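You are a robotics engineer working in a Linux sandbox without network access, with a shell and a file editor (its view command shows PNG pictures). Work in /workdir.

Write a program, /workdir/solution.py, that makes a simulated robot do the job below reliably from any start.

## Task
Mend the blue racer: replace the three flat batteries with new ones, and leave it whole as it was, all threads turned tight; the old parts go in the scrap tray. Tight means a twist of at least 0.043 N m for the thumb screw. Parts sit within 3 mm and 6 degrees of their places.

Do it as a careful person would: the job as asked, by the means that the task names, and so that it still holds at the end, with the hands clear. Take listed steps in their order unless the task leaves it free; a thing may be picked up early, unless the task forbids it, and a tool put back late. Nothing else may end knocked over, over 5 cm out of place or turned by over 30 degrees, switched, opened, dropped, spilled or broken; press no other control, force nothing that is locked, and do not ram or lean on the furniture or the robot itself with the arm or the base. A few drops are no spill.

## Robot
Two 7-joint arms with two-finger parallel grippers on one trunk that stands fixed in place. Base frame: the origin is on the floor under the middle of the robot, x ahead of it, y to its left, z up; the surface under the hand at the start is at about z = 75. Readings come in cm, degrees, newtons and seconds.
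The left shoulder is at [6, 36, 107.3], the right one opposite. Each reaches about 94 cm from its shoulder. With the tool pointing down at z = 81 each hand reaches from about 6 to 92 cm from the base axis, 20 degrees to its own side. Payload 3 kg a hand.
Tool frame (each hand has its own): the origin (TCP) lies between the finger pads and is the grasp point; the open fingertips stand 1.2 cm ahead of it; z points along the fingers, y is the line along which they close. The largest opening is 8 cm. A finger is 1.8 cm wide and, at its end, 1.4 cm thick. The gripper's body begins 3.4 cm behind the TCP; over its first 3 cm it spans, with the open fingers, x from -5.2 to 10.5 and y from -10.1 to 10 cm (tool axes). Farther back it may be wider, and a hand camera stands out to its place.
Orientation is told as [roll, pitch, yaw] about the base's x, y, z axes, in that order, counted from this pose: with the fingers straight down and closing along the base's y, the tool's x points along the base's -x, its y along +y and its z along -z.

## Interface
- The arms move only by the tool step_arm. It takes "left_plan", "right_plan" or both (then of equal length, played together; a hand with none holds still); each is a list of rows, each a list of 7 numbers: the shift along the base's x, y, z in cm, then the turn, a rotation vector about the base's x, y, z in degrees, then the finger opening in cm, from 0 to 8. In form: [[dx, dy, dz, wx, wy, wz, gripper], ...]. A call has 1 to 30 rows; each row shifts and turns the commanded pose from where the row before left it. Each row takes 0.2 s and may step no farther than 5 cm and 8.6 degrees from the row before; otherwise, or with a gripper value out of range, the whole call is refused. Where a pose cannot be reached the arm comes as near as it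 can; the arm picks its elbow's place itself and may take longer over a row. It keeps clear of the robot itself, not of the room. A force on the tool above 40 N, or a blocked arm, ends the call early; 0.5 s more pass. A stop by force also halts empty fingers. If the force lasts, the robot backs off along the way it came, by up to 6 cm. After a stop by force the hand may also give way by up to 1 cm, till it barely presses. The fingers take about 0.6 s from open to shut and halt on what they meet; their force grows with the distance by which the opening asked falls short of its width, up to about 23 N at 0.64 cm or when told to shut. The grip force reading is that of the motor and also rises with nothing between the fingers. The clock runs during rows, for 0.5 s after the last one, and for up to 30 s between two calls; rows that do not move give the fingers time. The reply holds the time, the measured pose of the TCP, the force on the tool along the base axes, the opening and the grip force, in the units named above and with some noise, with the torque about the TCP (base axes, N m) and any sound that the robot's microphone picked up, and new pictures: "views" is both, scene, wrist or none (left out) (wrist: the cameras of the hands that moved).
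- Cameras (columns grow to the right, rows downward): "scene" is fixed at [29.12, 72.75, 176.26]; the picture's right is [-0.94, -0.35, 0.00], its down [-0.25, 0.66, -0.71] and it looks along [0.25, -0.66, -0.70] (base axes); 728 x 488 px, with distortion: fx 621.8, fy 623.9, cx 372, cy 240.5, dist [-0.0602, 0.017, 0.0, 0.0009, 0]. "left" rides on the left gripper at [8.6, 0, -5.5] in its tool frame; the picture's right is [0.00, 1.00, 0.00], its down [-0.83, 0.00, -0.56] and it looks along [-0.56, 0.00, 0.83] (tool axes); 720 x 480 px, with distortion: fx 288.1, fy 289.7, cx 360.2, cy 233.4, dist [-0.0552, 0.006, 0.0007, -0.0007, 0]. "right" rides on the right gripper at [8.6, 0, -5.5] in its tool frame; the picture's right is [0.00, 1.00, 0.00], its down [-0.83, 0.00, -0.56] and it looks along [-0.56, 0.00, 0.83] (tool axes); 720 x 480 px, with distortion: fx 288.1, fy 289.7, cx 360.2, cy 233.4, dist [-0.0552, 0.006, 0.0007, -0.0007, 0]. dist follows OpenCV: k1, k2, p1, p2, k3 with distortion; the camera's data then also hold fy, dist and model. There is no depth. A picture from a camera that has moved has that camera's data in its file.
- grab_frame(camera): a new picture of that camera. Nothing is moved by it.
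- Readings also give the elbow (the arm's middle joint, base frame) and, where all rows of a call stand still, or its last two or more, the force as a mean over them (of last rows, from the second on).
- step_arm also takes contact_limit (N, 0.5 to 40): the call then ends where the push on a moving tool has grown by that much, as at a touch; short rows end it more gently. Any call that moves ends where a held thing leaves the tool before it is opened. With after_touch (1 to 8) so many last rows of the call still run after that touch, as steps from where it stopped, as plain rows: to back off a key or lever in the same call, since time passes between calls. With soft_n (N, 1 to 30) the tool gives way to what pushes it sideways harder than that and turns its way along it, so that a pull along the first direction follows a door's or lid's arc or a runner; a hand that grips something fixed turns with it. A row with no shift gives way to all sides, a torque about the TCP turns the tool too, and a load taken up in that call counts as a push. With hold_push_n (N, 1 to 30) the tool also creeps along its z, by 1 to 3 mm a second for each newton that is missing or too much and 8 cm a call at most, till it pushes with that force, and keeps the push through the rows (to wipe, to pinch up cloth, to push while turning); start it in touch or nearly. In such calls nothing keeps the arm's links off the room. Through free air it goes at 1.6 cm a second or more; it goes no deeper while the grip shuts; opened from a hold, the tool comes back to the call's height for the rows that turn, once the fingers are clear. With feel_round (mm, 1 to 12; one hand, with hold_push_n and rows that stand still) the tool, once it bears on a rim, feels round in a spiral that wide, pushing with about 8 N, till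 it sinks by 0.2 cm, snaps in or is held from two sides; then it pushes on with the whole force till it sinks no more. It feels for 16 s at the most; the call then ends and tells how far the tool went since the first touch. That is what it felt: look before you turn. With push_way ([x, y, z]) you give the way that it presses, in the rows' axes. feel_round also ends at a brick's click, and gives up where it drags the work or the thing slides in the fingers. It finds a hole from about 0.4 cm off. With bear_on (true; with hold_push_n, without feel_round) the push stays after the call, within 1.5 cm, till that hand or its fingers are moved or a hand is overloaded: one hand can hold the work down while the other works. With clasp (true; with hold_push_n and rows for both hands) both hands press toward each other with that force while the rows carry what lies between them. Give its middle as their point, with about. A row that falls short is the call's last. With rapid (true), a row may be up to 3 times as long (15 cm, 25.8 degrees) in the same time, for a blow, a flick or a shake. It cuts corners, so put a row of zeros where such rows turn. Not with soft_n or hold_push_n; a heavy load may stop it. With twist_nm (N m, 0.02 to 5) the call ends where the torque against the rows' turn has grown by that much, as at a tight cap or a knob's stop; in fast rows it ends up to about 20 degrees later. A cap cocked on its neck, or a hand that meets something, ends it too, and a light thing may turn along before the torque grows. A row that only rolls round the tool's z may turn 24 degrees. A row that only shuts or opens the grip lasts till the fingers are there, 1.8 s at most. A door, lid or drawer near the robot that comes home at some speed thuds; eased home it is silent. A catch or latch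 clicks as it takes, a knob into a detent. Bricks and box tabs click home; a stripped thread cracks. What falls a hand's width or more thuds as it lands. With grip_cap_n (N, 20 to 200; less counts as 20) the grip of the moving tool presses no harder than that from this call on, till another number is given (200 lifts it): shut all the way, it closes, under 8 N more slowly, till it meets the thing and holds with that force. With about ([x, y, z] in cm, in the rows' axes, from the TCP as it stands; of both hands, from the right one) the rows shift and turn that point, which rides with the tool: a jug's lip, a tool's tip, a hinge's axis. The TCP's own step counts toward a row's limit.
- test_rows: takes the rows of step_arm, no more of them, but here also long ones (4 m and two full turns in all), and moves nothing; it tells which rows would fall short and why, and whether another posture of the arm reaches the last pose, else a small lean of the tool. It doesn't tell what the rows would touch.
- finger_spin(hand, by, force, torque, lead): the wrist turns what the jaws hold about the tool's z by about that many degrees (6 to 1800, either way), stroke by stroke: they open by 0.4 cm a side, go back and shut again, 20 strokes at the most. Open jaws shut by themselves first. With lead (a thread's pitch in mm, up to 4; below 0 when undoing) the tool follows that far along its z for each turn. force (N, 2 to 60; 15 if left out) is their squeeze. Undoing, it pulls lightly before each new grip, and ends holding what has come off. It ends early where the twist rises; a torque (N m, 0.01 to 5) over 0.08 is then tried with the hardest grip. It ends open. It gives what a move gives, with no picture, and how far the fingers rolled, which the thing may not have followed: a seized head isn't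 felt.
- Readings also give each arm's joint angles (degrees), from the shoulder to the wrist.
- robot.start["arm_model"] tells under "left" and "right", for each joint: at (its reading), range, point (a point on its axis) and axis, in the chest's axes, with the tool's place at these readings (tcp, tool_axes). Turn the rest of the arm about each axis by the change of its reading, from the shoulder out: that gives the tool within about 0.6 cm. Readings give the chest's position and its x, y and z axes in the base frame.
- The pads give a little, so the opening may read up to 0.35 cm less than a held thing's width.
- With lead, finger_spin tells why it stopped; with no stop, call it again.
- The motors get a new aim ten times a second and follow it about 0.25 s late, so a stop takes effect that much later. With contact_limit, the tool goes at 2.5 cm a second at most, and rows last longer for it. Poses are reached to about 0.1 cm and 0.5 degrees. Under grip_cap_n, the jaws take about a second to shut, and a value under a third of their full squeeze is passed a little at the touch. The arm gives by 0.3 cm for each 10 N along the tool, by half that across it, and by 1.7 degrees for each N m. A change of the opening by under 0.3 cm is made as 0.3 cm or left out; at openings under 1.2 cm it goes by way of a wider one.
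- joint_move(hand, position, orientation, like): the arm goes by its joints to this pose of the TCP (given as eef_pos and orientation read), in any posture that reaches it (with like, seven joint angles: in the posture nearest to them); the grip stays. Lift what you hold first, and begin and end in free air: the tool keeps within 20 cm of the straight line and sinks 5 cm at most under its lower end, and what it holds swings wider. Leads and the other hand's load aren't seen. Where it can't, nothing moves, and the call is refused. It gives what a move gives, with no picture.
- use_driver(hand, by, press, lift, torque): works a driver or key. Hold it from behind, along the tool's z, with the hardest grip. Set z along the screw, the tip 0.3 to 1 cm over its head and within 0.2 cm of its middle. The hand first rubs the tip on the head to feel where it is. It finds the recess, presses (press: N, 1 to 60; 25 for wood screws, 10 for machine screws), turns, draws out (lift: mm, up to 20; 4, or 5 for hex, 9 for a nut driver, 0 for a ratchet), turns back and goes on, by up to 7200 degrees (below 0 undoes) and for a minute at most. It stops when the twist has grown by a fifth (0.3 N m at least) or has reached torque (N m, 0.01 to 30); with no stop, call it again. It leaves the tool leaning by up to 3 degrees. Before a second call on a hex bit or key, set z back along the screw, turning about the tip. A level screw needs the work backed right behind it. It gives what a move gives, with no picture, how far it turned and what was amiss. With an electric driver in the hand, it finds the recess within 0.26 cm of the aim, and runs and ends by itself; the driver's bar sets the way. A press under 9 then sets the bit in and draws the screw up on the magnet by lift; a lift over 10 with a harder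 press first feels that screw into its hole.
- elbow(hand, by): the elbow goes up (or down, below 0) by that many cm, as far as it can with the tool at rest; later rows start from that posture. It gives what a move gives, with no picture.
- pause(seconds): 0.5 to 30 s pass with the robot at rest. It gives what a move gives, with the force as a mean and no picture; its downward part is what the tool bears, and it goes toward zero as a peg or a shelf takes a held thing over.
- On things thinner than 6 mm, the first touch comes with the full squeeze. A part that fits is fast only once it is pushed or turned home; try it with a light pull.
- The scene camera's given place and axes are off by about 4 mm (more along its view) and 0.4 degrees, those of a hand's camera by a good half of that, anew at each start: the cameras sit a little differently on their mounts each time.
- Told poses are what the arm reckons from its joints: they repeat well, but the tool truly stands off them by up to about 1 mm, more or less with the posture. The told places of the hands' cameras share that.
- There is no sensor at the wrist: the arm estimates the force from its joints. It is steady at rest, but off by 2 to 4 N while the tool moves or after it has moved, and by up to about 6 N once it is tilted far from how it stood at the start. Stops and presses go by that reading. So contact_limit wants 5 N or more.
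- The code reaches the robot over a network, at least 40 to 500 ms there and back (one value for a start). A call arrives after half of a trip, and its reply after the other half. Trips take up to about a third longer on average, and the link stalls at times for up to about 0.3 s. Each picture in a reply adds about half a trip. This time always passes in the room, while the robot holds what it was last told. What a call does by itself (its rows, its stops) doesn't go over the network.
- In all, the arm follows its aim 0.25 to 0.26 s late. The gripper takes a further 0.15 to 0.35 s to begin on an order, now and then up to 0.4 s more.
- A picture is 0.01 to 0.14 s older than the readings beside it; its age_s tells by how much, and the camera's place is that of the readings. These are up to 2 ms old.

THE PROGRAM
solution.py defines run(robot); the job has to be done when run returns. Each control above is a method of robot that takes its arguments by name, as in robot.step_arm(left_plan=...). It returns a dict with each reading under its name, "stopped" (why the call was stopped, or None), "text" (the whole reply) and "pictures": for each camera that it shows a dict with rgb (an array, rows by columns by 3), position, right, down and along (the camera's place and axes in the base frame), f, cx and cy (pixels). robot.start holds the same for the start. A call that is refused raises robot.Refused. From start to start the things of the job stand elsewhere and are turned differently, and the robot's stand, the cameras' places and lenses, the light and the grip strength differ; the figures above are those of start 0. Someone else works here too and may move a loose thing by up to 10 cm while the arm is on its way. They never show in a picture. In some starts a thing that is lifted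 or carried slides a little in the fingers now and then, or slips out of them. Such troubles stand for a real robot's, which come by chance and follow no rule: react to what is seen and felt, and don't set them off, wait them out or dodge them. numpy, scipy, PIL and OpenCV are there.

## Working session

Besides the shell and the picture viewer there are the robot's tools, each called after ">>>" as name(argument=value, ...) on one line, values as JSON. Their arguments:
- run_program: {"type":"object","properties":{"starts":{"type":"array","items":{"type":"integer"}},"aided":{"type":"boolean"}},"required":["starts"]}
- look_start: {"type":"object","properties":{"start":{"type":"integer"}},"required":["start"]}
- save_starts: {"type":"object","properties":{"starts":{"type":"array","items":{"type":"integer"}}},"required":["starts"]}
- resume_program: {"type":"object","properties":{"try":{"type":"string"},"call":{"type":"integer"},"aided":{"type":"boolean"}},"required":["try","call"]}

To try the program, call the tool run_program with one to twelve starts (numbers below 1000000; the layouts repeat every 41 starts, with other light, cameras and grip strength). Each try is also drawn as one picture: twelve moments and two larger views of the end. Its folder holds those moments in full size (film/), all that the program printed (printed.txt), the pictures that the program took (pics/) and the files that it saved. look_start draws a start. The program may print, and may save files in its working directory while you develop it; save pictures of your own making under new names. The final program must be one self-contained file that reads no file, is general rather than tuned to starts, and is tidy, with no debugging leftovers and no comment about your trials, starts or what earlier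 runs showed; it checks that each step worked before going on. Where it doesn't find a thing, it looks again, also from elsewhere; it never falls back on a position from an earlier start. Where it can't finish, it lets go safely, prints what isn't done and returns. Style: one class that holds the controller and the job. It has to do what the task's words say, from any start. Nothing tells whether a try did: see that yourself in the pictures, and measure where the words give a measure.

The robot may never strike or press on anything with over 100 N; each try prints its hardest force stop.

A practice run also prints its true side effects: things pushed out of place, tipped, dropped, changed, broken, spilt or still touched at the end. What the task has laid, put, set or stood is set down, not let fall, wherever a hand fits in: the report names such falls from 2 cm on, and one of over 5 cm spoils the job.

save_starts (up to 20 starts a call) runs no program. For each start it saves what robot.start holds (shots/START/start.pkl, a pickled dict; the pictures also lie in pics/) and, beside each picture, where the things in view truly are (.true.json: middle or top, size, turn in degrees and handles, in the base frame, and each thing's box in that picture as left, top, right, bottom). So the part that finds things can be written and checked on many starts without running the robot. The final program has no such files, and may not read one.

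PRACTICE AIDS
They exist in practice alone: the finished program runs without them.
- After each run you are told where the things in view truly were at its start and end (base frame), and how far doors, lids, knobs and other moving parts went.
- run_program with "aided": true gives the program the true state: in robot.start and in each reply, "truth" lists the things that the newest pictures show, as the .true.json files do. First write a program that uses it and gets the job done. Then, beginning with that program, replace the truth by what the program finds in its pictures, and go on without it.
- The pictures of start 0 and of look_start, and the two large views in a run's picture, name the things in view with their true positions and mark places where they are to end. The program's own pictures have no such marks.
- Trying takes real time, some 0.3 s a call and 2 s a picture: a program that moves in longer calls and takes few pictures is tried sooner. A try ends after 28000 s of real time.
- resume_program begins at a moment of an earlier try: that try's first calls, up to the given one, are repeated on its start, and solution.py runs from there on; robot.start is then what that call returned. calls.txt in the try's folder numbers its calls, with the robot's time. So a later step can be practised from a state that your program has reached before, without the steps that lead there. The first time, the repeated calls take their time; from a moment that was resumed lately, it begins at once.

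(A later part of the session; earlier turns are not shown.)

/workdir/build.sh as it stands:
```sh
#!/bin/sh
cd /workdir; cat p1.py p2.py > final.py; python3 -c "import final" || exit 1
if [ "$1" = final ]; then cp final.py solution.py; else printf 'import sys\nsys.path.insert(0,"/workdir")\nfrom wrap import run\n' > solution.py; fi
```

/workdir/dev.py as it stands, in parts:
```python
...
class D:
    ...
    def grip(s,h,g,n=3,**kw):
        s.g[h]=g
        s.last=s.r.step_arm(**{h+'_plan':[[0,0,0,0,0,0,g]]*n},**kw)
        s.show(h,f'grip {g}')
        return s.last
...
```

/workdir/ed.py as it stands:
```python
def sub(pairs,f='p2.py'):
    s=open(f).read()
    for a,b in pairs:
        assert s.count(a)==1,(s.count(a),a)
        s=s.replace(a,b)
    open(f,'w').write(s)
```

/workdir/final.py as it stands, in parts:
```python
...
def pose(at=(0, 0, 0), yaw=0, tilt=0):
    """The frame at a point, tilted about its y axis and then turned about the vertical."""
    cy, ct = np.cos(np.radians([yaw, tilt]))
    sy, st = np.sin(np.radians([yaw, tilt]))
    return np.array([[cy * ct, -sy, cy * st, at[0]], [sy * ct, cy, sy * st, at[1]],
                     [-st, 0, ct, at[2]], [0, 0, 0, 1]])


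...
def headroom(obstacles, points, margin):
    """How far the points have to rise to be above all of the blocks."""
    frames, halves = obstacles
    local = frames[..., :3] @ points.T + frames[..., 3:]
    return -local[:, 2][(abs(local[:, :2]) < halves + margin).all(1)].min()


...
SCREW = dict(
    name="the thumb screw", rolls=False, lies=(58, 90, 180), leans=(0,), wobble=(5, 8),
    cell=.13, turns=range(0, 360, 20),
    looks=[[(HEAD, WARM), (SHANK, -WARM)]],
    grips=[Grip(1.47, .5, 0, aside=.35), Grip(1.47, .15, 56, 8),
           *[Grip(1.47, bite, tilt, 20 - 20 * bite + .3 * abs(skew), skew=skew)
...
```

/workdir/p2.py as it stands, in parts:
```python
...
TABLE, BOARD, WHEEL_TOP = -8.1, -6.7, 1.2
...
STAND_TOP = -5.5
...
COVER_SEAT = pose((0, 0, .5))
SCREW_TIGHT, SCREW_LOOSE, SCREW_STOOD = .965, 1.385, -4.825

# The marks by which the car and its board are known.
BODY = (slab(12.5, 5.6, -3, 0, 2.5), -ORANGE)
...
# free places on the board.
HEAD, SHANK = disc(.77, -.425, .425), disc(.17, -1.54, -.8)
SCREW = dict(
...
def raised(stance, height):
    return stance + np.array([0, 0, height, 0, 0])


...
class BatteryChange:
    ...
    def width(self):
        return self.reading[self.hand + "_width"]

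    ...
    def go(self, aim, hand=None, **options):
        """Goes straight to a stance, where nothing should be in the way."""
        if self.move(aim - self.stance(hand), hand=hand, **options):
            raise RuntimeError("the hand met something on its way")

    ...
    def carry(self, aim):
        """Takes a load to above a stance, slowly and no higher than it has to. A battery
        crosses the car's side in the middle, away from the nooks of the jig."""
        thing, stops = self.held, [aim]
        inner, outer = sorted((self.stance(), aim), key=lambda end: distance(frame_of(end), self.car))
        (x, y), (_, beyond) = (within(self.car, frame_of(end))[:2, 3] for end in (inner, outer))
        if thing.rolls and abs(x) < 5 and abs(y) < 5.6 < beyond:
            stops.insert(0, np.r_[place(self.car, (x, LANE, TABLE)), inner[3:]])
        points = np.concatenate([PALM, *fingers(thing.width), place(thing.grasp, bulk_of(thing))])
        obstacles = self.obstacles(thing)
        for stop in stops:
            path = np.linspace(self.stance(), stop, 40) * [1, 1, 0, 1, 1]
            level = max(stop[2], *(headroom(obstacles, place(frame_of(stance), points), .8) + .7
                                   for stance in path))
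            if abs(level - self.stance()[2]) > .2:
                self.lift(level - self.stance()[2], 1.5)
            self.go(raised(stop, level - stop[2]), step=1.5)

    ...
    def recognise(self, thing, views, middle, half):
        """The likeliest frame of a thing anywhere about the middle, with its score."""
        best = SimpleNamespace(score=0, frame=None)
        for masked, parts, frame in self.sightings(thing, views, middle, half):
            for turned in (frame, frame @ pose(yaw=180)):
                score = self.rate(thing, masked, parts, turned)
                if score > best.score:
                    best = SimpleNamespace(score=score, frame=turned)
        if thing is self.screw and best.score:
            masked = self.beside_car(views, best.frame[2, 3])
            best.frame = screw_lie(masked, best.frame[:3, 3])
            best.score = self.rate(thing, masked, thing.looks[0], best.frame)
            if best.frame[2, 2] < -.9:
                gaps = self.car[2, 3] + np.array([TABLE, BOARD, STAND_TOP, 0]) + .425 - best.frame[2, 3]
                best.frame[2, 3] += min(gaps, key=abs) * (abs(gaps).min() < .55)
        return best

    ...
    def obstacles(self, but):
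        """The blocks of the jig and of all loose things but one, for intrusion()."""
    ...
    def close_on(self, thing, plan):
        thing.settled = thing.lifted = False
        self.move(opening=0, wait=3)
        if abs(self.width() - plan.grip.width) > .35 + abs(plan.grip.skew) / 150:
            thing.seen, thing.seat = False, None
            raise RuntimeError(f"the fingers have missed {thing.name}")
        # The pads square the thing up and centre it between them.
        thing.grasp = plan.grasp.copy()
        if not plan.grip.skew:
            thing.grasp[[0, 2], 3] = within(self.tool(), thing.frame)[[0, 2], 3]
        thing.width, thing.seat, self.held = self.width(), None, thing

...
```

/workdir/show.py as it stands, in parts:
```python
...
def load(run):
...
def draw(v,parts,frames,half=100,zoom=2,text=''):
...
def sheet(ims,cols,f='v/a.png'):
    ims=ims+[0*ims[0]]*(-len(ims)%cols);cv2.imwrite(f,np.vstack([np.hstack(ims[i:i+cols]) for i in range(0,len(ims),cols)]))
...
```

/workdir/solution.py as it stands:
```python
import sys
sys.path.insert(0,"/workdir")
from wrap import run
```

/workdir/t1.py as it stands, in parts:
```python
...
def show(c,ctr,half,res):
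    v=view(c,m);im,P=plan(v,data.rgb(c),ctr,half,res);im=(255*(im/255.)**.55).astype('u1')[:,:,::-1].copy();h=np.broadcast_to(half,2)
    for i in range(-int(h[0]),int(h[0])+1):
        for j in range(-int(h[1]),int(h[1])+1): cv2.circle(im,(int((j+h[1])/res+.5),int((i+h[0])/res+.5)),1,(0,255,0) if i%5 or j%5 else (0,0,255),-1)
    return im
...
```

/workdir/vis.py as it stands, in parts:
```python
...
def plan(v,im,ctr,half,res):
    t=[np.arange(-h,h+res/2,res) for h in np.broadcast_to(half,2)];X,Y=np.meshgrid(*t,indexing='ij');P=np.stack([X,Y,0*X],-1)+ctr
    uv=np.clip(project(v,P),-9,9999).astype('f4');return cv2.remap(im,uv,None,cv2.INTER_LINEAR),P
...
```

```bash
cd /workdir && n=$(grep -n "cost 27.9" runs/042_start1/log.txt | head -1 | cut -d: -f1); sed -n "$((n)),$((n+50))p" runs/042_start1/log.txt | grep -v "fit " | cut -c1-200
```

```text
   PLAN the thumb screw left [77.72, -4.21, 84.65, -90.0, -12.0] cost 27.9 (0.15, 0, 0, 0)
c200 423.6 r park<use<reach_for [78.16, -3.84, 97.01] [0.0, -0.3, -180.0] Fz 0.9 Mz 0.23 w 7.98 j [9, 33, -147]  
c201 429.3 r park<use<reach_for [47.97, -47.04, 108.03] [-0.1, -0.3, -0.1] Fz -1.2 Mz 0.3 w 7.98 j [-35, 19, -21]  
c202 436.6 l travel<reach_for<take [77.81, -4.17, 88.74] [-0.1, -12.1, -90.2] Fz 0.5 Mz 0.02 w 2.96 j [17, 24, -60]  
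c203 PIC left
   SEE the thumb screw True [77.76, -4.71, 83.61, 0.24, 179.91] err ([-0.05, -0.41, -0.12], -81.0, 180)
c204 438.6 l descend<reach_for<take [77.82, -4.63, 86.91] [0.0, -12.1, -90.1] Fz 0.4 Mz -0.02 w 2.96 j [18, 24, -60]  
c205 PIC left
   SEE the thumb screw True [77.76, -4.71, 83.61, 0.24, 179.91] err ([-0.05, -0.41, -0.12], -81.0, 180)
c206 440.1 l settle<reach_for<take [77.82, -4.61, 85.99] [-0.1, -12.1, -90.1] Fz 1.1 Mz -0.04 w 2.96 j [18, 24, -60]  
c207 441.2 l settle<reach_for<take [77.81, -4.57, 86.07] [-0.1, -12.1, -90.1] Fz 1.1 Mz -0.12 w 2.96 j [18, 24, -60]  
c208 443.7 l reach_for<take<stand_screw [77.82, -4.53, 84.58] [0.0, -12.1, -90.1] Fz 1.3 Mz 0.06 w 2.96 j [18, 24, -61]  
c209 444.9 l settle<reach_for<take [77.81, -4.53, 84.56] [-0.1, -12.1, -90.1] Fz 1.3 Mz 0.05 w 2.96 j [18, 24, -61]  
c210 446.0 l settle<reach_for<take [77.86, -4.59, 84.53] [-0.1, -12.1, -90.1] Fz 0.9 Mz 0.07 w 2.96 j [19, 24, -61]  
c211 448.2 l close_on<pick<take [78.04, -4.57, 84.63] [0.3, -12.0, -90.1] Fz 1.1 Mz -0.05 w 1.75 j [19, 23, -61]  
c212 PIC left
   GRASP the thumb screw [-0.1, 0.0, -1.13, -180.0, 168.0] err ([-0.03, -0.41, -0.32], -78.0, 178)
c213 450.3 l pick<take<stand_screw [77.84, -4.64, 86.11] [0.0, -12.0, -90.1] Fz 0.6 Mz -0.04 w 1.75 j [19, 24, -60]  ['heard: pop']
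c214 451.4 l carry<travel<lay [77.83, -4.63, 86.7] [0.0, -12.0, -90.1] Fz 0.1 Mz 0.02 w 1.75 j [19, 24, -60]  
c215 455.4 l carry<travel<lay [65.15, 3.48, 86.88] [0.1, 55.8, 179.9] Fz 2.8 Mz -0.1 w 1.75 j [31, 0, -39]  ['heard: thud, thud']
c216 PIC left
   GRASP the thumb screw [-0.1, 0.0, -1.13, -180.0, 168.0] err ([16.93, -0.83, 85.75], -53.0, 87)
c217 459.6 l lay<take<stand_screw [65.18, 3.52, 79.77] [0.0, 55.7, 179.8] Fz 3.2 Mz 0.15 w 1.75 j [30, 0, -31]  
c218 460.7 l settle<lower<lay [65.19, 3.52, 79.31] [0.0, 55.7, 179.9] Fz 3.8 Mz 0.07 w 1.75 j [30, 0, -30]  
c219 465.2 l touch<lower<lay [65.21, 3.53, 77.8] [0.0, 55.9, 179.9] Fz 4.0 Mz 0.01 w 1.75 j [30, 0, -29] stopped in row 19 (left hand): the force on the tool changed 
   LOWER the thumb screw -0.0
c220 466.7 l release<lay<take [65.13, 3.59, 77.79] [0.0, 55.9, 179.9] Fz 3.7 Mz -0.02 w 2.55 j [30, 0, -29]  
c221 468.2 l release<lay<take [65.15, 3.55, 80.81] [0.0, 55.9, 179.9] Fz 3.1 Mz -0.12 w 2.55 j [30, 0, -32]  
c222 469.9 l look_over<search<take [65.14, 3.55, 80.8] [0.0, 55.9, 179.9] Fz 3.1 Mz -0.13 w 7.94 j [30, 0, -32]  
c223 471.6 l travel<look_round<look_over [65.13, 3.53, 89.78] [0.1, 55.9, 179.9] Fz 3.9 Mz 0.09 w 7.94 j [30, 0, -42]  
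c224 475.7 l travel<look_round<look_over [65.65, 3.53, 91.45] [-0.1, 27.4, -56.2] Fz -1.2 Mz 0.18 w 7.94 j [28, 6, -20]  
c225 479.8 l travel<look_round<look_over [66.22, 3.51, 93.11] [-0.1, 0.3, 60.0] Fz 0.1 Mz -0.01 w 7.94 j [36, -9, 84]  
c226 PIC left
c227 483.1 l travel<look_round<look_over [66.21, 3.53, 93.02] [0.1, 0.2, -19.7] Fz 0.2 Mz -0.06 w 7.94 j [24, 4, 10]  
c228 PIC left
c229 486.5 l travel<look_round<look_over [66.19, 3.56, 93.13] [-0.1, 0.4, -100.2] Fz 0.6 Mz 0.05 w 7.94 j [13, 18, -64]  
c230 PIC left
c231 489.9 l travel<look_round<look_over [66.16, 3.47, 93.05] [-0.2, 0.4, -179.7] Fz 0.0 Mz -0.15 w 7.94 j [2, 31, -138]  
c232 PIC left
   RECOGNISE the thumb screw 19 0.00 0 err 0 TRUE [[-4, 36, -82]]
c233 493.0 l look_over<search<take [66.17, 3.47, 93.07] [-0.2, 0.4, -179.7] Fz 0.0 Mz -0.15 w 7.94 j [2, 31, -138]  
c234 497.1 l travel<look_round<look_over [64.14, 2.74, 93.09] [0.1, 0.0, -52.5] Fz 1.0 Mz -0.09 w 7.94 j [20, 11, -18]  
c235 501.0 l travel<look_round<look_over [62.33, 2.12, 93.07] [-0.1, 0.3, 59.6] Fz 0.4 Mz -0.04 w 7.94 j [36, -6, 88]  
c236 PIC left
c237 504.3 l travel<look_round<look_over [62.39, 2.05, 93.07] [0.0, 0.2, -20.0] Fz 0.4 Mz -0.01 w 7.94 j [27, 4, 12]  
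```

```bash
cd /workdir && n=$(grep -n "cost 27.9" runs/042_start1/log.txt | head -1 | cut -d: -f1); sed -n "$((n)),$((n+14))p" runs/042_start1/log.txt | grep "fit " | cut -c1-200; python3 - <<'E'
import show,final as F
views,fits=show.load('042_start1')
ims=[]
for st,ns,parts,f0,f1,m,*_ in fits:
    if st.startswith('see<sight') and 200<views[ns[0]].call<213: ims.append(show.draw(views[ns[0]],parts,[f0,f1],60,5,f'{ns} {m:.2f}'))
show.sheet(ims,3)
E
```

```text
     fit see<sight [50] m 0.88 d [0.03, -0.39, 0.0, 0.0, -0.0]
     fit see<sight [51] m 0.67 d [0.0, -0.0, 0.0, 0.0, -0.0]
```

View /workdir/v/a.png

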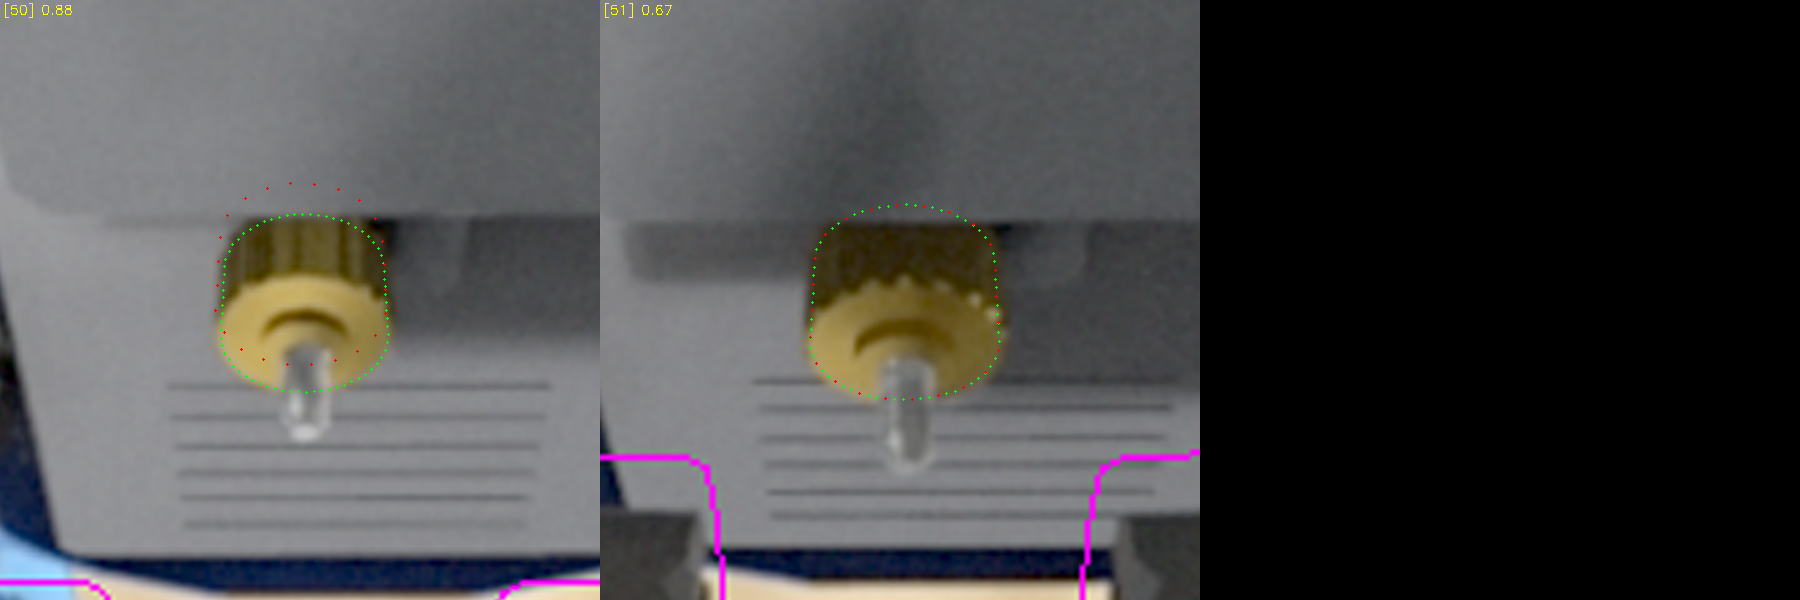

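```bash
cd /workdir && grep -E "CAL" runs/042_start1/log.txt; python3 - <<'E'
import show,final as F,numpy as np
views,fits=show.load('042_start1')
ims=[]
for n in (46,47,48,49,50,51):
    v=views[n];t=[t for t in v.truth if t['name']=='thumb screw']
    print(n,v.st,v.hand,v.at.round(1),t and (t[0]['centre'],t[0]['foot_top_z'],t[0]['tilt']))
    if t:
        T=F.pose(np.array(t[0]['centre'])-[0,0,.575],0,180);ims.append(show.draw(v,F.SCREW['looks'][0],[T],50,5,str(n)))
show.sheet(ims,3)
E
```

```text
   CAL right [0.11, 0.28, 0.09, 0.13, -0.07, 0.13] [78.29, 2.0, 83.18, 89.93, 0.0]
   CAL left [-0.08, 0.29, -0.27, -0.01, 0.05, -0.13] [78.36, 2.01, 83.08, 89.84, 0.0]
46 look_round<look_over<search right [74.2  3.3 98.8] ([77.8, -4.3, 84.3], [83.3, 85.3], 180)
47 look_round<look_over<search right [70.3 -6.6 98.7] ([77.8, -4.3, 84.3], [83.3, 85.3], 180)
48 look_round<look_over<search right [ 79.5 -12.1  98.7] ([77.8, -4.3, 84.3], [83.3, 85.3], 180)
49 look_round<look_over<search right [86.4 -3.9 98.7] ([77.8, -4.3, 84.3], [83.3, 85.3], 180)
50 sight<reach_for<take left [77.7  5.3 92.8] ([77.8, -4.3, 84.3], [83.3, 85.3], 180)
51 sight<reach_for<take left [77.7  4.9 90.9] ([77.8, -4.3, 84.3], [83.3, 85.3], 180)
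```

View /workdir/v/a.png

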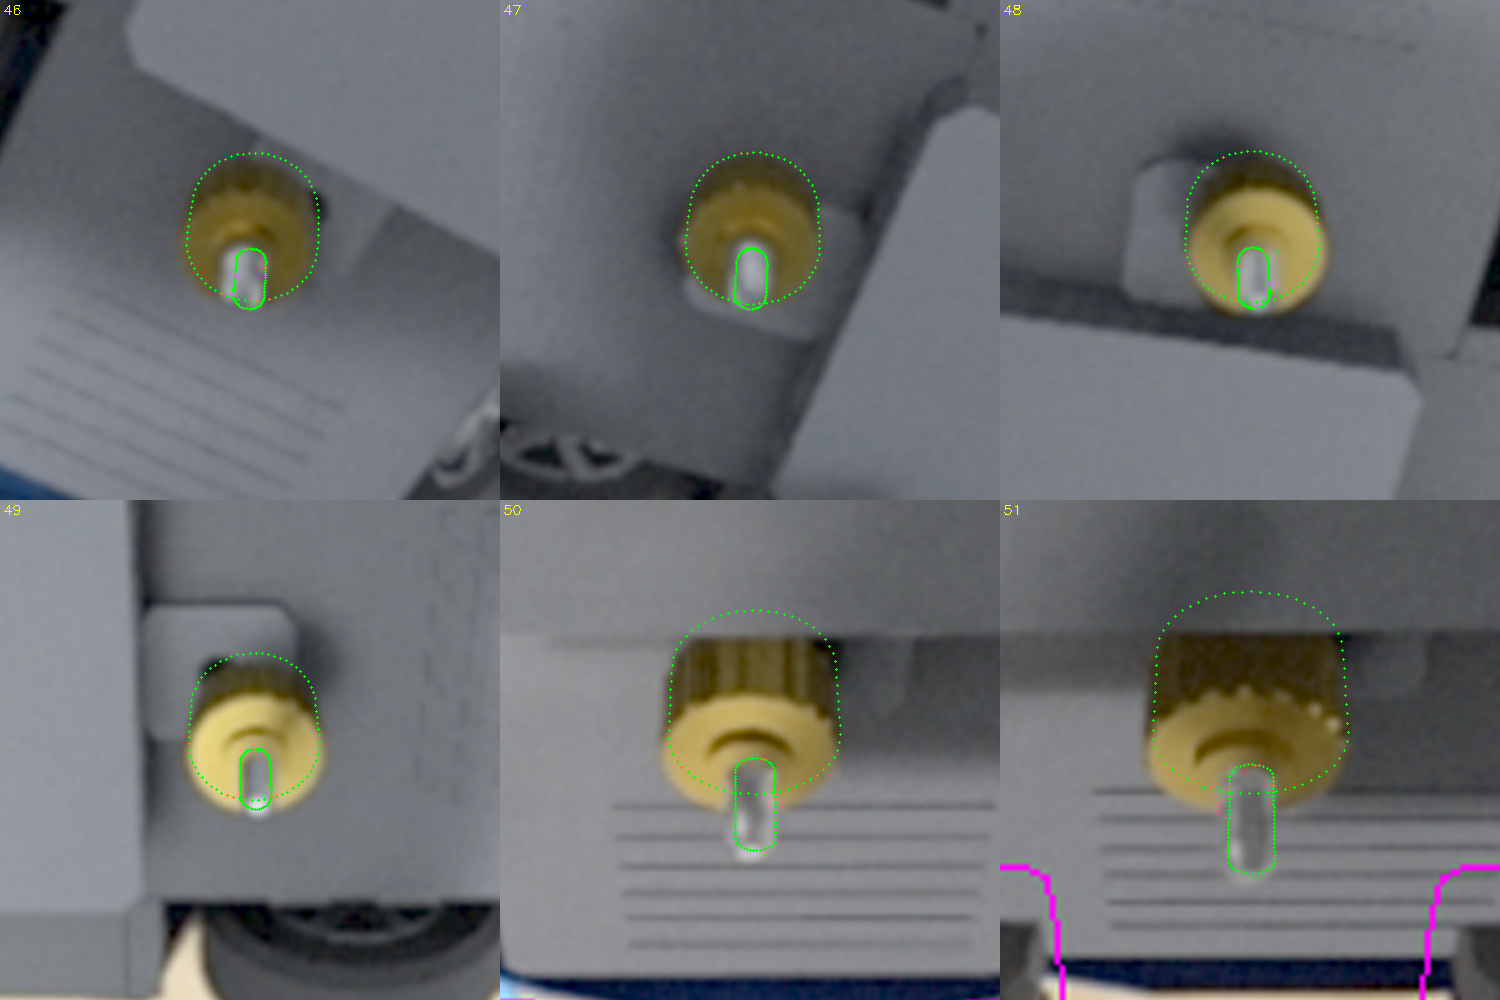

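```bash
cd /workdir && grep -h "close_on<" runs/03[5-9]*/log.txt runs/04*/log.txt | sed 's/.* w \([0-9.]*\) .*/\1/' | awk '{printf "%.1f\n",$1}' | sort -n | uniq -c | tr '\n' ';'
cat > /tmp/e.py <<'E'
from ed import sub
sub([
("""        if abs(self.width() - plan.grip.width) > .35 + abs(plan.grip.skew) / 150:
""","""        leeway = .12 + .05 * plan.grip.width + abs(plan.grip.skew) / 150
        if abs(self.width() - plan.grip.width) > leeway:
"""),
("""            if best.frame[2, 2] < -.9:
                gaps = self.car[2, 3] + np.array([TABLE, BOARD, STAND_TOP, 0]) + .425 - best.frame[2, 3]
                best.frame[2, 3] += min(gaps, key=abs) * (abs(gaps).min() < .55)
""","""            gap = headroom(self.obstacles(thing), best.frame[None, :3, 3], 0) + HALF_HEAD
            if best.frame[2, 2] < -.9 and abs(gap) < .55:
                best.frame[2, 3] += gap
"""),
("SCREW_TIGHT, SCREW_LOOSE, SCREW_STOOD = .965, 1.385, -4.825\n","SCREW_TIGHT, SCREW_LOOSE, SCREW_STOOD = .965, 1.385, -4.825\nHALF_HEAD = .425\n"),
("self.go(raised(stop, level - stop[2]), step=1.5)","self.go(raised(stop, level - stop[2]), step=2.5)"),
],f='p2.py')
s=open('p2.py').read()
a,b=s.split("HALF_HEAD = .425\n")
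b=b.replace("-.425, .425","-HALF_HEAD, HALF_HEAD").replace(" .425"," HALF_HEAD")
open('p2.py','w').write(a+"HALF_HEAD = .425\n"+b)
E
python3 /tmp/e.py && ./build.sh && grep -n "HALF_HEAD" p2.py
```

```text
      1 0.0;      1 0.9;     68 1.5;      1 1.6;      5 1.7;      1 1.8;      1 2.0;     61 4.8;     34 4.9;     84 5.0;     28 5.8;     12 5.9;16:HALF_HEAD = .425
22:SEATED_HEAD = (disc(.77, SCREW_TIGHT - HALF_HEAD, SCREW_TIGHT + HALF_HEAD, THREAD), WARM)
48:HEAD, SHANK = disc(.77, -HALF_HEAD, HALF_HEAD), disc(.17, -1.54, -.8)
198:        self.head_height, self.tight_height = SCREW_TIGHT + HALF_HEAD, None
466:            gap = headroom(self.obstacles(thing), best.frame[None, :3, 3], 0) + HALF_HEAD
962:        head = (disc(.77, -HALF_HEAD, HALF_HEAD, THREAD), WARM)
967:            found = fit([self.look()], [head], self.car @ pose((0, 0, self.head_height - HALF_HEAD)),
1001:        self.screw.frame = self.car @ pose((*THREAD, self.head_height - HALF_HEAD))
1173:        screw.frame, self.head_height = self.car @ goals[0], SCREW_LOOSE + HALF_HEAD
```

>>> run_program(starts=[37,38,39,40,42,43,44,45,46,47,48,49], aided=true)

```text
start 37: the program ran to its end; ended at 1018 s after 502 calls; force stops 0; side effects: none; picture: runs/043_start37/film.png
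truly, at the start (base frame, cm): fresh battery middle [64.3, -9.7, 77.7], turned -90.0 degrees; fresh battery middle [64.3, -13.5, 77.7], turned -90.0 degrees; fresh battery middle [64.3, -17.3, 77.7], turned -90.0 degrees; cell cover middle [73.3, 6.1, 83.6], turned -90.0 degrees; thumb screw middle [73.3, 1.1, 83.5], turned -90.0 degrees; rally scrap top [65.5, 27.7, 76.8], turned -90.0 degrees; scrap tray middle [65.5, 27.7, 77.9], turned -90.0 degrees; blue racer middle [73.3, 6.8, 80.5], turned -90.0 degrees; battery job board middle [70.5, 7.0, 78.6], turned -90.0 degrees; blue racer leaflet middle [95.8, -15.0, 88.3], turned -91.0 degrees
truly, at the end (base frame, cm): cell cover middle [73.3, 6.0, 83.6], turned -90.0 degrees; thumb screw middle [73.3, 1.0, 83.5], turned -34.0 degrees; flat battery middle [66.4, 27.8, 77.5], turned -1.0 degrees; flat battery middle [62.9, 27.8, 77.5], turned 179.0 degrees; flat battery middle [64.6, 27.7, 77.5], turned -3.0 degrees; scrap tray middle [65.5, 27.7, 77.9], turned -90.0 degrees
truly, parts that move: test button slides from 0 (shut) to 3 (open) mm: -0 at the start, -0 to -0 on the way, -0 at the end; tester spring slides from 0 (shut) to 3 (open) mm: -0 at the start, -0 to -0 on the way, -0 at the end; tester needle turns from 0 (shut) to 85 (open) degrees: 0 at the start, 0 to 0 on the way, 0 at the end; green box lid turns from 0 (shut) to 115 (open) degrees: -0 at the start, -0 to -0 on the way, -0 at the end; charger switch slides from 0 (shut) to 14 (open) mm: 0 at the start, 0 to 0 on the way, 0 at the end
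c500 The racer is mended.
t 1017.5 MB 239

start 38: the program ran to its end; ended at 1186 s after 519 calls; force stops 0; side effects: none; picture: runs/043_start38/film.png
truly, at the start (base frame, cm): fresh battery middle [64.3, -4.7, 77.7], turned -90.0 degrees; fresh battery middle [64.3, -8.5, 77.7], turned -90.0 degrees; fresh battery middle [64.3, -12.3, 77.7], turned -90.0 degrees; cell cover middle [73.3, 11.1, 83.6], turned -90.0 degrees; thumb screw middle [73.3, 6.1, 83.5], turned -90.0 degrees; rally scrap top [65.5, 32.7, 76.8], turned -90.0 degrees; scrap tray middle [65.5, 32.7, 77.9], turned -90.0 degrees; blue racer middle [73.3, 11.8, 80.5], turned -90.0 degrees; battery job board middle [70.5, 12.0, 78.6], turned -90.0 degrees; blue racer leaflet middle [96.7, -7.7, 88.3], turned -90.0 degrees
truly, at the end (base frame, cm): cell cover middle [73.3, 11.1, 83.6], turned -91.0 degrees; thumb screw middle [73.3, 6.1, 83.5], turned -41.0 degrees; flat battery middle [62.8, 32.7, 77.5], turned -1.0 degrees; flat battery middle [65.9, 32.7, 77.5], turned -180.0 degrees; flat battery middle [64.3, 32.7, 77.5], turned 2.0 degrees; rally scrap top [65.5, 32.7, 76.8], turned -90.0 degrees; scrap tray middle [65.5, 32.7, 77.9], turned -90.0 degrees
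truly, parts that move: test button slides from 0 (shut) to 3 (open) mm: -0 at the start, -0 to -0 on the way, -0 at the end; tester spring slides from 0 (shut) to 3 (open) mm: -0 at the start, -0 to -0 on the way, -0 at the end; tester needle turns from 0 (shut) to 85 (open) degrees: 0 at the start, 0 to 0 on the way, 0 at the end; charger switch slides from 0 (shut) to 14 (open) mm: 0 at the start, 0 to 0 on the way, 0 at the end; green box lid turns from 0 (shut) to 115 (open) degrees: -0 at the start, -0 to -0 on the way, -0 at the end
c146 the screw does not stand in its stand
c517 The racer is mended.
t 1185.4 MB 293

start 39: the program ran to its end; ended at 1016 s after 522 calls; force stops 0; side effects: none; picture: runs/043_start39/film.png
truly, at the start (base frame, cm): fresh battery middle [64.3, -9.7, 77.7], turned -90.0 degrees; fresh battery middle [64.3, -13.5, 77.7], turned -90.0 degrees; fresh battery middle [64.3, -17.3, 77.7], turned -90.0 degrees; cell cover middle [73.3, 6.1, 83.6], turned -90.0 degrees; thumb screw middle [73.3, 1.1, 83.5], turned -90.0 degrees; rally scrap top [65.5, 27.7, 76.8], turned -90.0 degrees; scrap tray middle [65.5, 27.7, 77.9], turned -90.0 degrees; blue racer middle [73.3, 6.8, 80.5], turned -90.0 degrees; battery job board middle [70.5, 7.0, 78.6], turned -90.0 degrees; screwdriver middle [89.2, 31.3, 75.8], turned -70.0 degrees
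truly, at the end (base frame, cm): cell cover middle [73.3, 6.1, 83.6], turned -91.0 degrees; thumb screw middle [73.3, 1.1, 83.5], turned -39.0 degrees; flat battery middle [67.4, 27.7, 77.5], turned 178.0 degrees; flat battery middle [62.9, 27.7, 77.5], turned 180.0 degrees; flat battery middle [64.7, 27.8, 77.5], turned 1.0 degrees; rally scrap top [65.5, 27.7, 76.8], turned -90.0 degrees; scrap tray middle [65.5, 27.7, 77.9], turned -90.0 degrees
truly, parts that move: test button slides from 0 (shut) to 3 (open) mm: -0 at the start, -0 to -0 on the way, -0 at the end; tester spring slides from 0 (shut) to 3 (open) mm: -0 at the start, -0 to -0 on the way, -0 at the end; tester needle turns from 0 (shut) to 85 (open) degrees: 0 at the start, 0 to 0 on the way, 0 at the end; charger switch slides from 0 (shut) to 14 (open) mm: 0 at the start, 0 to 0 on the way, 0 at the end; green box lid turns from 0 (shut) to 115 (open) degrees: -0 at the start, -0 to -0 on the way, -0 at the end
c520 The racer is mended.
t 1016.2 MB 238

start 40: the program ran to its end; ended at 1083 s after 548 calls; force stops 0; side effects: none; picture: runs/043_start40/film.png
truly, at the start (base frame, cm): fresh battery middle [69.3, -24.7, 77.7], turned -90.0 degrees; fresh battery middle [69.3, -28.5, 77.7], turned -90.0 degrees; fresh battery middle [69.3, -32.3, 77.7], turned -90.0 degrees; cell cover middle [78.3, -8.9, 83.6], turned -90.0 degrees; thumb screw middle [78.3, -13.9, 83.5], turned -90.0 degrees; rally scrap top [70.5, 12.7, 76.8], turned -90.0 degrees; scrap tray middle [70.5, 12.7, 77.9], turned -90.0 degrees; blue racer middle [78.3, -8.2, 80.5], turned -90.0 degrees
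truly, at the end (base frame, cm): cell cover middle [78.3, -9.0, 83.6], turned -90.0 degrees; thumb screw middle [78.3, -13.9, 83.5], turned -22.0 degrees; flat battery middle [70.2, 12.8, 77.5], turned -179.0 degrees; flat battery middle [72.2, 12.8, 77.5], turned 1.0 degrees; flat battery middle [67.8, 12.8, 77.5], turned -178.0 degrees; rally scrap top [70.4, 12.7, 76.8], turned -90.0 degrees
truly, parts that move: test button slides from 0 (shut) to 3 (open) mm: -0 at the start, -0 to -0 on the way, -0 at the end; tester spring slides from 0 (shut) to 3 (open) mm: -0 at the start, -0 to -0 on the way, -0 at the end; tester needle turns from 0 (shut) to 85 (open) degrees: 0 at the start, 0 to 0 on the way, 0 at the end; charger switch slides from 0 (shut) to 14 (open) mm: 0 at the start, 0 to 0 on the way, 0 at the end; green box lid turns from 0 (shut) to 115 (open) degrees: -0 at the start, -0 to -0 on the way, -0 at the end
c140 the screw does not stand in its stand
c262 the hand does not get to its place
c546 The racer is mended.
t 1082.5 MB 326

start 42: the program ran to its end; ended at 1094 s after 561 calls; force stops 0; side effects: none; picture: runs/043_start42/film.png
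truly, at the start (base frame, cm): fresh battery middle [69.3, -14.7, 77.7], turned -90.0 degrees; fresh battery middle [69.3, -18.5, 77.7], turned -90.0 degrees; fresh battery middle [69.3, -22.3, 77.7], turned -90.0 degrees; cell cover middle [78.3, 1.1, 83.6], turned -90.0 degrees; thumb screw middle [78.3, -3.9, 83.5], turned -90.0 degrees; rally scrap top [70.5, 22.7, 76.8], turned -90.0 degrees; scrap tray middle [70.5, 22.7, 77.9], turned -90.0 degrees; blue racer middle [78.3, 1.8, 80.5], turned -90.0 degrees; battery job board middle [75.5, 2.0, 78.6], turned -90.0 degrees
truly, at the end (base frame, cm): cell cover middle [78.4, 1.1, 83.6], turned -90.0 degrees; thumb screw middle [78.4, -3.9, 83.5], turned -20.0 degrees; flat battery middle [68.2, 22.8, 77.5], turned -1.0 degrees; flat battery middle [72.0, 22.8, 77.5], turned -180.0 degrees; flat battery middle [70.3, 23.0, 77.5], turned 3.0 degrees; rally scrap top [70.5, 22.8, 76.8], turned -90.0 degrees
truly, parts that move: test button slides from 0 (shut) to 3 (open) mm: -0 at the start, -0 to -0 on the way, -0 at the end; tester spring slides from 0 (shut) to 3 (open) mm: -0 at the start, -0 to -0 on the way, -0 at the end; tester needle turns from 0 (shut) to 85 (open) degrees: 0 at the start, 0 to 0 on the way, 0 at the end; charger switch slides from 0 (shut) to 14 (open) mm: 0 at the start, 0 to 0 on the way, 0 at the end; green box lid turns from 0 (shut) to 115 (open) degrees: -0 at the start, -0 to -0 on the way, -0 at the end; front charger spring slides from 0 (shut) to 3 (open) mm: -0 at the start, -0 to -0 on the way, -0 at the end
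c413 a new battery does not lie in its slot
c559 The racer is mended.
t 1093.7 MB 276

start 43: the program ran to its end; ended at 926 s after 501 calls; force stops 0; side effects: none; picture: runs/043_start43/film.png
truly, at the start (base frame, cm): fresh battery middle [59.3, -24.7, 77.7], turned -90.0 degrees; fresh battery middle [59.3, -28.5, 77.7], turned -90.0 degrees; fresh battery middle [59.3, -32.3, 77.7], turned -90.0 degrees; cell cover middle [68.3, -8.9, 83.6], turned -90.0 degrees; thumb screw middle [68.3, -13.9, 83.5], turned -90.0 degrees; rally scrap top [60.5, 12.7, 76.8], turned -90.0 degrees; scrap tray middle [60.5, 12.7, 77.9], turned -90.0 degrees; blue racer middle [68.3, -8.2, 80.5], turned -90.0 degrees; screwdriver middle [84.2, 16.3, 75.8], turned -70.0 degrees; battery job board middle [65.5, -8.0, 78.6], turned -90.0 degrees; test button middle [90.0, 2.0, 77.0], slid to -0.0 (shut 0.0, open 0.3); duster middle [84.0, 38.0, 75.3], its own corners [[75.4, 44.5, 75.1], [75.4, 43.9, 75.3], [75.8, 44.0, 75.4], [76.2, 44.4, 75.6]], 27% lying open; battery tester middle [94.0, 2.0, 76.5], turned -90.0 degrees
truly, at the end (base frame, cm): cell cover middle [68.3, -9.0, 83.6], turned -91.0 degrees; thumb screw middle [68.2, -13.9, 83.5], turned -27.0 degrees; flat battery middle [61.8, 12.8, 77.5], turned 179.0 degrees; flat battery middle [59.5, 12.8, 77.5], turned 0.0 degrees; flat battery middle [57.6, 12.8, 77.5], turned -178.0 degrees; rally scrap top [60.5, 12.8, 76.8], turned -90.0 degrees
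truly, parts that move: test button slides from 0 (shut) to 3 (open) mm: -0 at the start, -0 to -0 on the way, -0 at the end; tester spring slides from 0 (shut) to 3 (open) mm: -0 at the start, -0 to -0 on the way, -0 at the end; tester needle turns from 0 (shut) to 85 (open) degrees: 0 at the start, 0 to 0 on the way, 0 at the end; charger switch slides from 0 (shut) to 14 (open) mm: 0 at the start, 0 to 0 on the way, 0 at the end; green box lid turns from 0 (shut) to 115 (open) degrees: -0 at the start, -0 to -0 on the way, -0 at the end
c499 The racer is mended.
t 926.3 MB 237

start 44: the program ran to its end; ended at 1155 s after 509 calls; force stops 0; side effects: none; picture: runs/043_start44/film.png
truly, at the start (base frame, cm): fresh battery middle [64.3, -19.7, 77.7], turned -90.0 degrees; fresh battery middle [64.3, -23.5, 77.7], turned -90.0 degrees; fresh battery middle [64.3, -27.3, 77.7], turned -90.0 degrees; cell cover middle [73.3, -3.9, 83.6], turned -90.0 degrees; thumb screw middle [73.3, -8.9, 83.5], turned -90.0 degrees; rally scrap top [65.5, 17.7, 76.8], turned -90.0 degrees; scrap tray middle [65.5, 17.7, 77.9], turned -90.0 degrees; blue racer middle [73.3, -3.2, 80.5], turned -90.0 degrees; battery job board middle [70.5, -3.0, 78.6], turned -90.0 degrees; screwdriver middle [89.2, 21.3, 75.8], turned -70.0 degrees; test button middle [95.0, 7.0, 77.0], slid to -0.0 (shut 0.0, open 0.3)
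truly, at the end (base frame, cm): fresh battery middle [73.4, -0.6, 83.0], turned -90.0 degrees; fresh battery middle [73.3, -5.6, 83.0], turned -90.0 degrees; cell cover middle [73.3, -4.0, 83.6], turned -90.0 degrees; thumb screw middle [73.3, -9.0, 83.5], turned -20.0 degrees; flat battery middle [64.8, 17.8, 77.5], turned 0.0 degrees; flat battery middle [66.7, 17.7, 77.5], turned -1.0 degrees; flat battery middle [63.2, 17.7, 77.5], turned -180.0 degrees; rally scrap top [65.5, 17.7, 76.8], turned -90.0 degrees
truly, parts that move: test button slides from 0 (shut) to 3 (open) mm: -0 at the start, -0 to -0 on the way, -0 at the end; tester spring slides from 0 (shut) to 3 (open) mm: -0 at the start, -0 to -0 on the way, -0 at the end; tester needle turns from 0 (shut) to 85 (open) degrees: 0 at the start, 0 to 0 on the way, 0 at the end; charger switch slides from 0 (shut) to 14 (open) mm: 0 at the start, 0 to 0 on the way, 0 at the end; green box lid turns from 0 (shut) to 115 (open) degrees: -0 at the start, -0 to -0 on the way, -0 at the end
c507 The racer is mended.
t 1154.5 MB 238

start 45: the program ran to its end; ended at 1042 s after 526 calls; force stops 0; side effects: none; picture: runs/043_start45/film.png
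truly, at the start (base frame, cm): fresh battery middle [59.3, -4.7, 77.7], turned -90.0 degrees; fresh battery middle [59.3, -8.5, 77.7], turned -90.0 degrees; fresh battery middle [59.3, -12.3, 77.7], turned -90.0 degrees; cell cover middle [68.3, 11.1, 83.6], turned -90.0 degrees; thumb screw middle [68.3, 6.1, 83.5], turned -90.0 degrees; rally scrap top [60.5, 32.7, 76.8], turned -90.0 degrees; blue racer leaflet middle [90.6, -11.4, 88.3], turned -94.0 degrees; scrap tray middle [60.5, 32.7, 77.9], turned -90.0 degrees; blue racer middle [68.3, 11.8, 80.5], turned -90.0 degrees; battery job board middle [65.5, 12.0, 78.6], turned -90.0 degrees
truly, at the end (base frame, cm): cell cover middle [68.3, 11.1, 83.6], turned -90.0 degrees; thumb screw middle [68.3, 6.2, 83.5], turned -38.0 degrees; flat battery middle [62.1, 32.7, 77.5], turned 0.0 degrees; scrap tray middle [60.5, 32.7, 77.9], turned -90.0 degrees
truly, parts that move: test button slides from 0 (shut) to 3 (open) mm: -0 at the start, -0 to -0 on the way, -0 at the end; tester spring slides from 0 (shut) to 3 (open) mm: -0 at the start, -0 to -0 on the way, -0 at the end; tester needle turns from 0 (shut) to 85 (open) degrees: 0 at the start, 0 to 0 on the way, 0 at the end; green box lid turns from 0 (shut) to 115 (open) degrees: -0 at the start, -0 to -0 on the way, -0 at the end; charger switch slides from 0 (shut) to 14 (open) mm: 0 at the start, 0 to 0 on the way, 0 at the end
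c416 the cover left the fingers
c524 The racer is mended.
t 1041.6 MB 288

start 46: the program ran to its end; ended at 1072 s after 483 calls; force stops 0; side effects: none; picture: runs/043_start46/film.png
truly, at the start (base frame, cm): fresh battery middle [59.3, -19.7, 77.7], turned -90.0 degrees; fresh battery middle [59.3, -23.5, 77.7], turned -90.0 degrees; fresh battery middle [59.3, -27.3, 77.7], turned -90.0 degrees; cell cover middle [68.3, -3.9, 83.6], turned -90.0 degrees; thumb screw middle [68.3, -8.9, 83.5], turned -90.0 degrees; rally scrap top [60.5, 17.7, 76.8], turned -90.0 degrees; scrap tray middle [60.5, 17.7, 77.9], turned -90.0 degrees; blue racer middle [68.3, -3.2, 80.5], turned -90.0 degrees; battery job board middle [65.5, -3.0, 78.6], turned -90.0 degrees; screwdriver middle [84.2, 21.3, 75.8], turned -70.0 degrees
truly, at the end (base frame, cm): cell cover middle [68.3, -4.0, 83.6], turned -90.0 degrees; thumb screw middle [68.3, -9.0, 83.5], turned -55.0 degrees; rally scrap top [60.5, 17.7, 76.8], turned -90.0 degrees; scrap tray middle [60.5, 17.7, 77.9], turned -90.0 degrees
truly, parts that move: test button slides from 0 (shut) to 3 (open) mm: -0 at the start, -0 to -0 on the way, -0 at the end; tester spring slides from 0 (shut) to 3 (open) mm: -0 at the start, -0 to -0 on the way, -0 at the end; tester needle turns from 0 (shut) to 85 (open) degrees: 0 at the start, 0 to 0 on the way, 0 at the end; charger switch slides from 0 (shut) to 14 (open) mm: 0 at the start, 0 to 0 on the way, 0 at the end; green box lid turns from 0 (shut) to 115 (open) degrees: -0 at the start, -0 to -0 on the way, -0 at the end
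c481 The racer is mended.
t 1071.5 MB 240

start 47: the program ran to its end; ended at 760 s after 448 calls; force stops 0; side effects: none; picture: runs/043_start47/film.png
truly, at the start (base frame, cm): fresh battery middle [54.3, -19.7, 77.7], turned -90.0 degrees; fresh battery middle [54.3, -23.5, 77.7], turned -90.0 degrees; fresh battery middle [54.3, -27.3, 77.7], turned -90.0 degrees; cell cover middle [63.3, -3.9, 83.6], turned -90.0 degrees; thumb screw middle [63.3, -8.9, 83.5], turned -90.0 degrees; rally scrap top [55.5, 17.7, 76.8], turned -90.0 degrees; scrap tray middle [55.5, 17.7, 77.9], turned -90.0 degrees; blue racer middle [63.3, -3.2, 80.5], turned -90.0 degrees; battery job board middle [60.5, -3.0, 78.6], turned -90.0 degrees; screwdriver middle [79.2, 21.3, 75.8], turned -70.0 degrees
truly, at the end (base frame, cm): fresh battery middle [63.3, -0.6, 83.0], turned -90.0 degrees; fresh battery middle [63.3, -5.6, 83.0], turned -90.0 degrees; fresh battery middle [63.2, -3.1, 83.0], turned 90.0 degrees; cell cover middle [68.5, -24.0, 76.9], turned -89.0 degrees; thumb screw middle [52.0, -13.5, 77.7], turned -62.0 degrees; flat battery middle [52.9, 17.7, 77.5], turned 1.0 degrees; rally scrap top [55.5, 17.7, 76.8], turned -90.0 degrees; scrap tray middle [55.5, 17.7, 77.9], turned -90.0 degrees; duster middle [79.0, 43.0, 75.3], its own corners [[70.4, 49.5, 75.1], [70.4, 48.9, 75.3], [70.8, 49.0, 75.4], [71.2, 49.4, 75.6]], 27% lying open
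truly, parts that move: test button slides from 0 (shut) to 3 (open) mm: -0 at the start, -0 to -0 on the way, -0 at the end; tester spring slides from 0 (shut) to 3 (open) mm: -0 at the start, -0 to -0 on the way, -0 at the end; tester needle turns from 0 (shut) to 85 (open) degrees: 0 at the start, 0 to 0 on the way, 0 at the end; charger switch slides from 0 (shut) to 14 (open) mm: 0 at the start, 0 to 0 on the way, 0 at the end; front charger spring slides from 0 (shut) to 3 (open) mm: -0 at the start, -0 to -0 on the way, -0 at the end
c393 a new battery does not lie in its slot
c433 the cover is not where it was
c444 Stopped: the cover lies where no hand gets at it. Not done: 
t 759.6 MB 307

start 48: the program ran to its end; ended at 882 s after 485 calls; force stops 0; side effects: none; picture: runs/043_start48/film.png
truly, at the start (base frame, cm): fresh battery middle [54.3, -14.7, 77.7], turned -90.0 degrees; fresh battery middle [54.3, -18.5, 77.7], turned -90.0 degrees; fresh battery middle [54.3, -22.3, 77.7], turned -90.0 degrees; cell cover middle [63.3, 1.1, 83.6], turned -90.0 degrees; thumb screw middle [63.3, -3.9, 83.5], turned -90.0 degrees; rally scrap top [55.5, 22.7, 76.8], turned -90.0 degrees; scrap tray middle [55.5, 22.7, 77.9], turned -90.0 degrees; blue racer middle [63.3, 1.8, 80.5], turned -90.0 degrees; battery job board middle [60.5, 2.0, 78.6], turned -90.0 degrees; screwdriver middle [79.2, 26.3, 75.8], turned -70.0 degrees; test button middle [85.0, 12.0, 77.0], slid to -0.0 (shut 0.0, open 0.3)
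truly, at the end (base frame, cm): cell cover middle [63.3, 1.1, 83.6], turned -91.0 degrees; thumb screw middle [63.2, -3.9, 83.5], turned -13.0 degrees; flat battery middle [57.2, 22.9, 77.5], turned 0.0 degrees; flat battery middle [54.8, 22.9, 77.5], turned -179.0 degrees; flat battery middle [52.9, 22.9, 77.5], turned 0.0 degrees; rally scrap top [55.6, 22.8, 76.8], turned -90.0 degrees; scrap tray middle [55.6, 22.8, 77.9], turned -90.0 degrees; duster middle [79.0, 48.0, 75.3], its own corners [[70.4, 54.5, 75.1], [70.4, 53.9, 75.3], [70.8, 54.0, 75.4], [71.2, 54.4, 75.6]], 27% lying open
truly, parts that move: test button slides from 0 (shut) to 3 (open) mm: -0 at the start, -0 to -0 on the way, -0 at the end; tester spring slides from 0 (shut) to 3 (open) mm: -0 at the start, -0 to -0 on the way, -0 at the end; tester needle turns from 0 (shut) to 85 (open) degrees: 0 at the start, 0 to 0 on the way, 0 at the end; charger switch slides from 0 (shut) to 14 (open) mm: 0 at the start, 0 to 0 on the way, 0 at the end; green box lid turns from 0 (shut) to 115 (open) degrees: -0 at the start, -0 to -0 on the way, -0 at the end
c483 The racer is mended.
t 882.0 MB 239

start 49: the program ran to its end; ended at 1056 s after 499 calls; force stops 0; side effects: none; picture: runs/043_start49/film.png
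truly, at the start (base frame, cm): fresh battery middle [64.3, -9.7, 77.7], turned -90.0 degrees; fresh battery middle [64.3, -13.5, 77.7], turned -90.0 degrees; fresh battery middle [64.3, -17.3, 77.7], turned -90.0 degrees; cell cover middle [73.3, 6.1, 83.6], turned -90.0 degrees; thumb screw middle [73.3, 1.1, 83.5], turned -90.0 degrees; rally scrap top [65.5, 27.7, 76.8], turned -90.0 degrees; scrap tray middle [65.5, 27.7, 77.9], turned -90.0 degrees; blue racer middle [73.3, 6.8, 80.5], turned -90.0 degrees
truly, at the end (base frame, cm): cell cover middle [73.3, 6.0, 83.6], turned -89.0 degrees; thumb screw middle [73.4, 1.1, 83.5], turned -24.0 degrees; flat battery middle [67.3, 27.7, 77.5], turned -1.0 degrees; flat battery middle [64.7, 27.7, 77.5], turned 0.0 degrees; scrap tray middle [65.5, 27.7, 77.9], turned -90.0 degrees
truly, parts that move: test button slides from 0 (shut) to 3 (open) mm: -0 at the start, -0 to -0 on the way, -0 at the end; tester spring slides from 0 (shut) to 3 (open) mm: -0 at the start, -0 to -0 on the way, -0 at the end; tester needle turns from 0 (shut) to 85 (open) degrees: 0 at the start, 0 to 0 on the way, 0 at the end; charger switch slides from 0 (shut) to 14 (open) mm: 0 at the start, 0 to 0 on the way, 0 at the end; green box lid turns from 0 (shut) to 115 (open) degrees: -0 at the start, -0 to -0 on the way, -0 at the end
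c497 The racer is mended.
t 1056.2 MB 238
```

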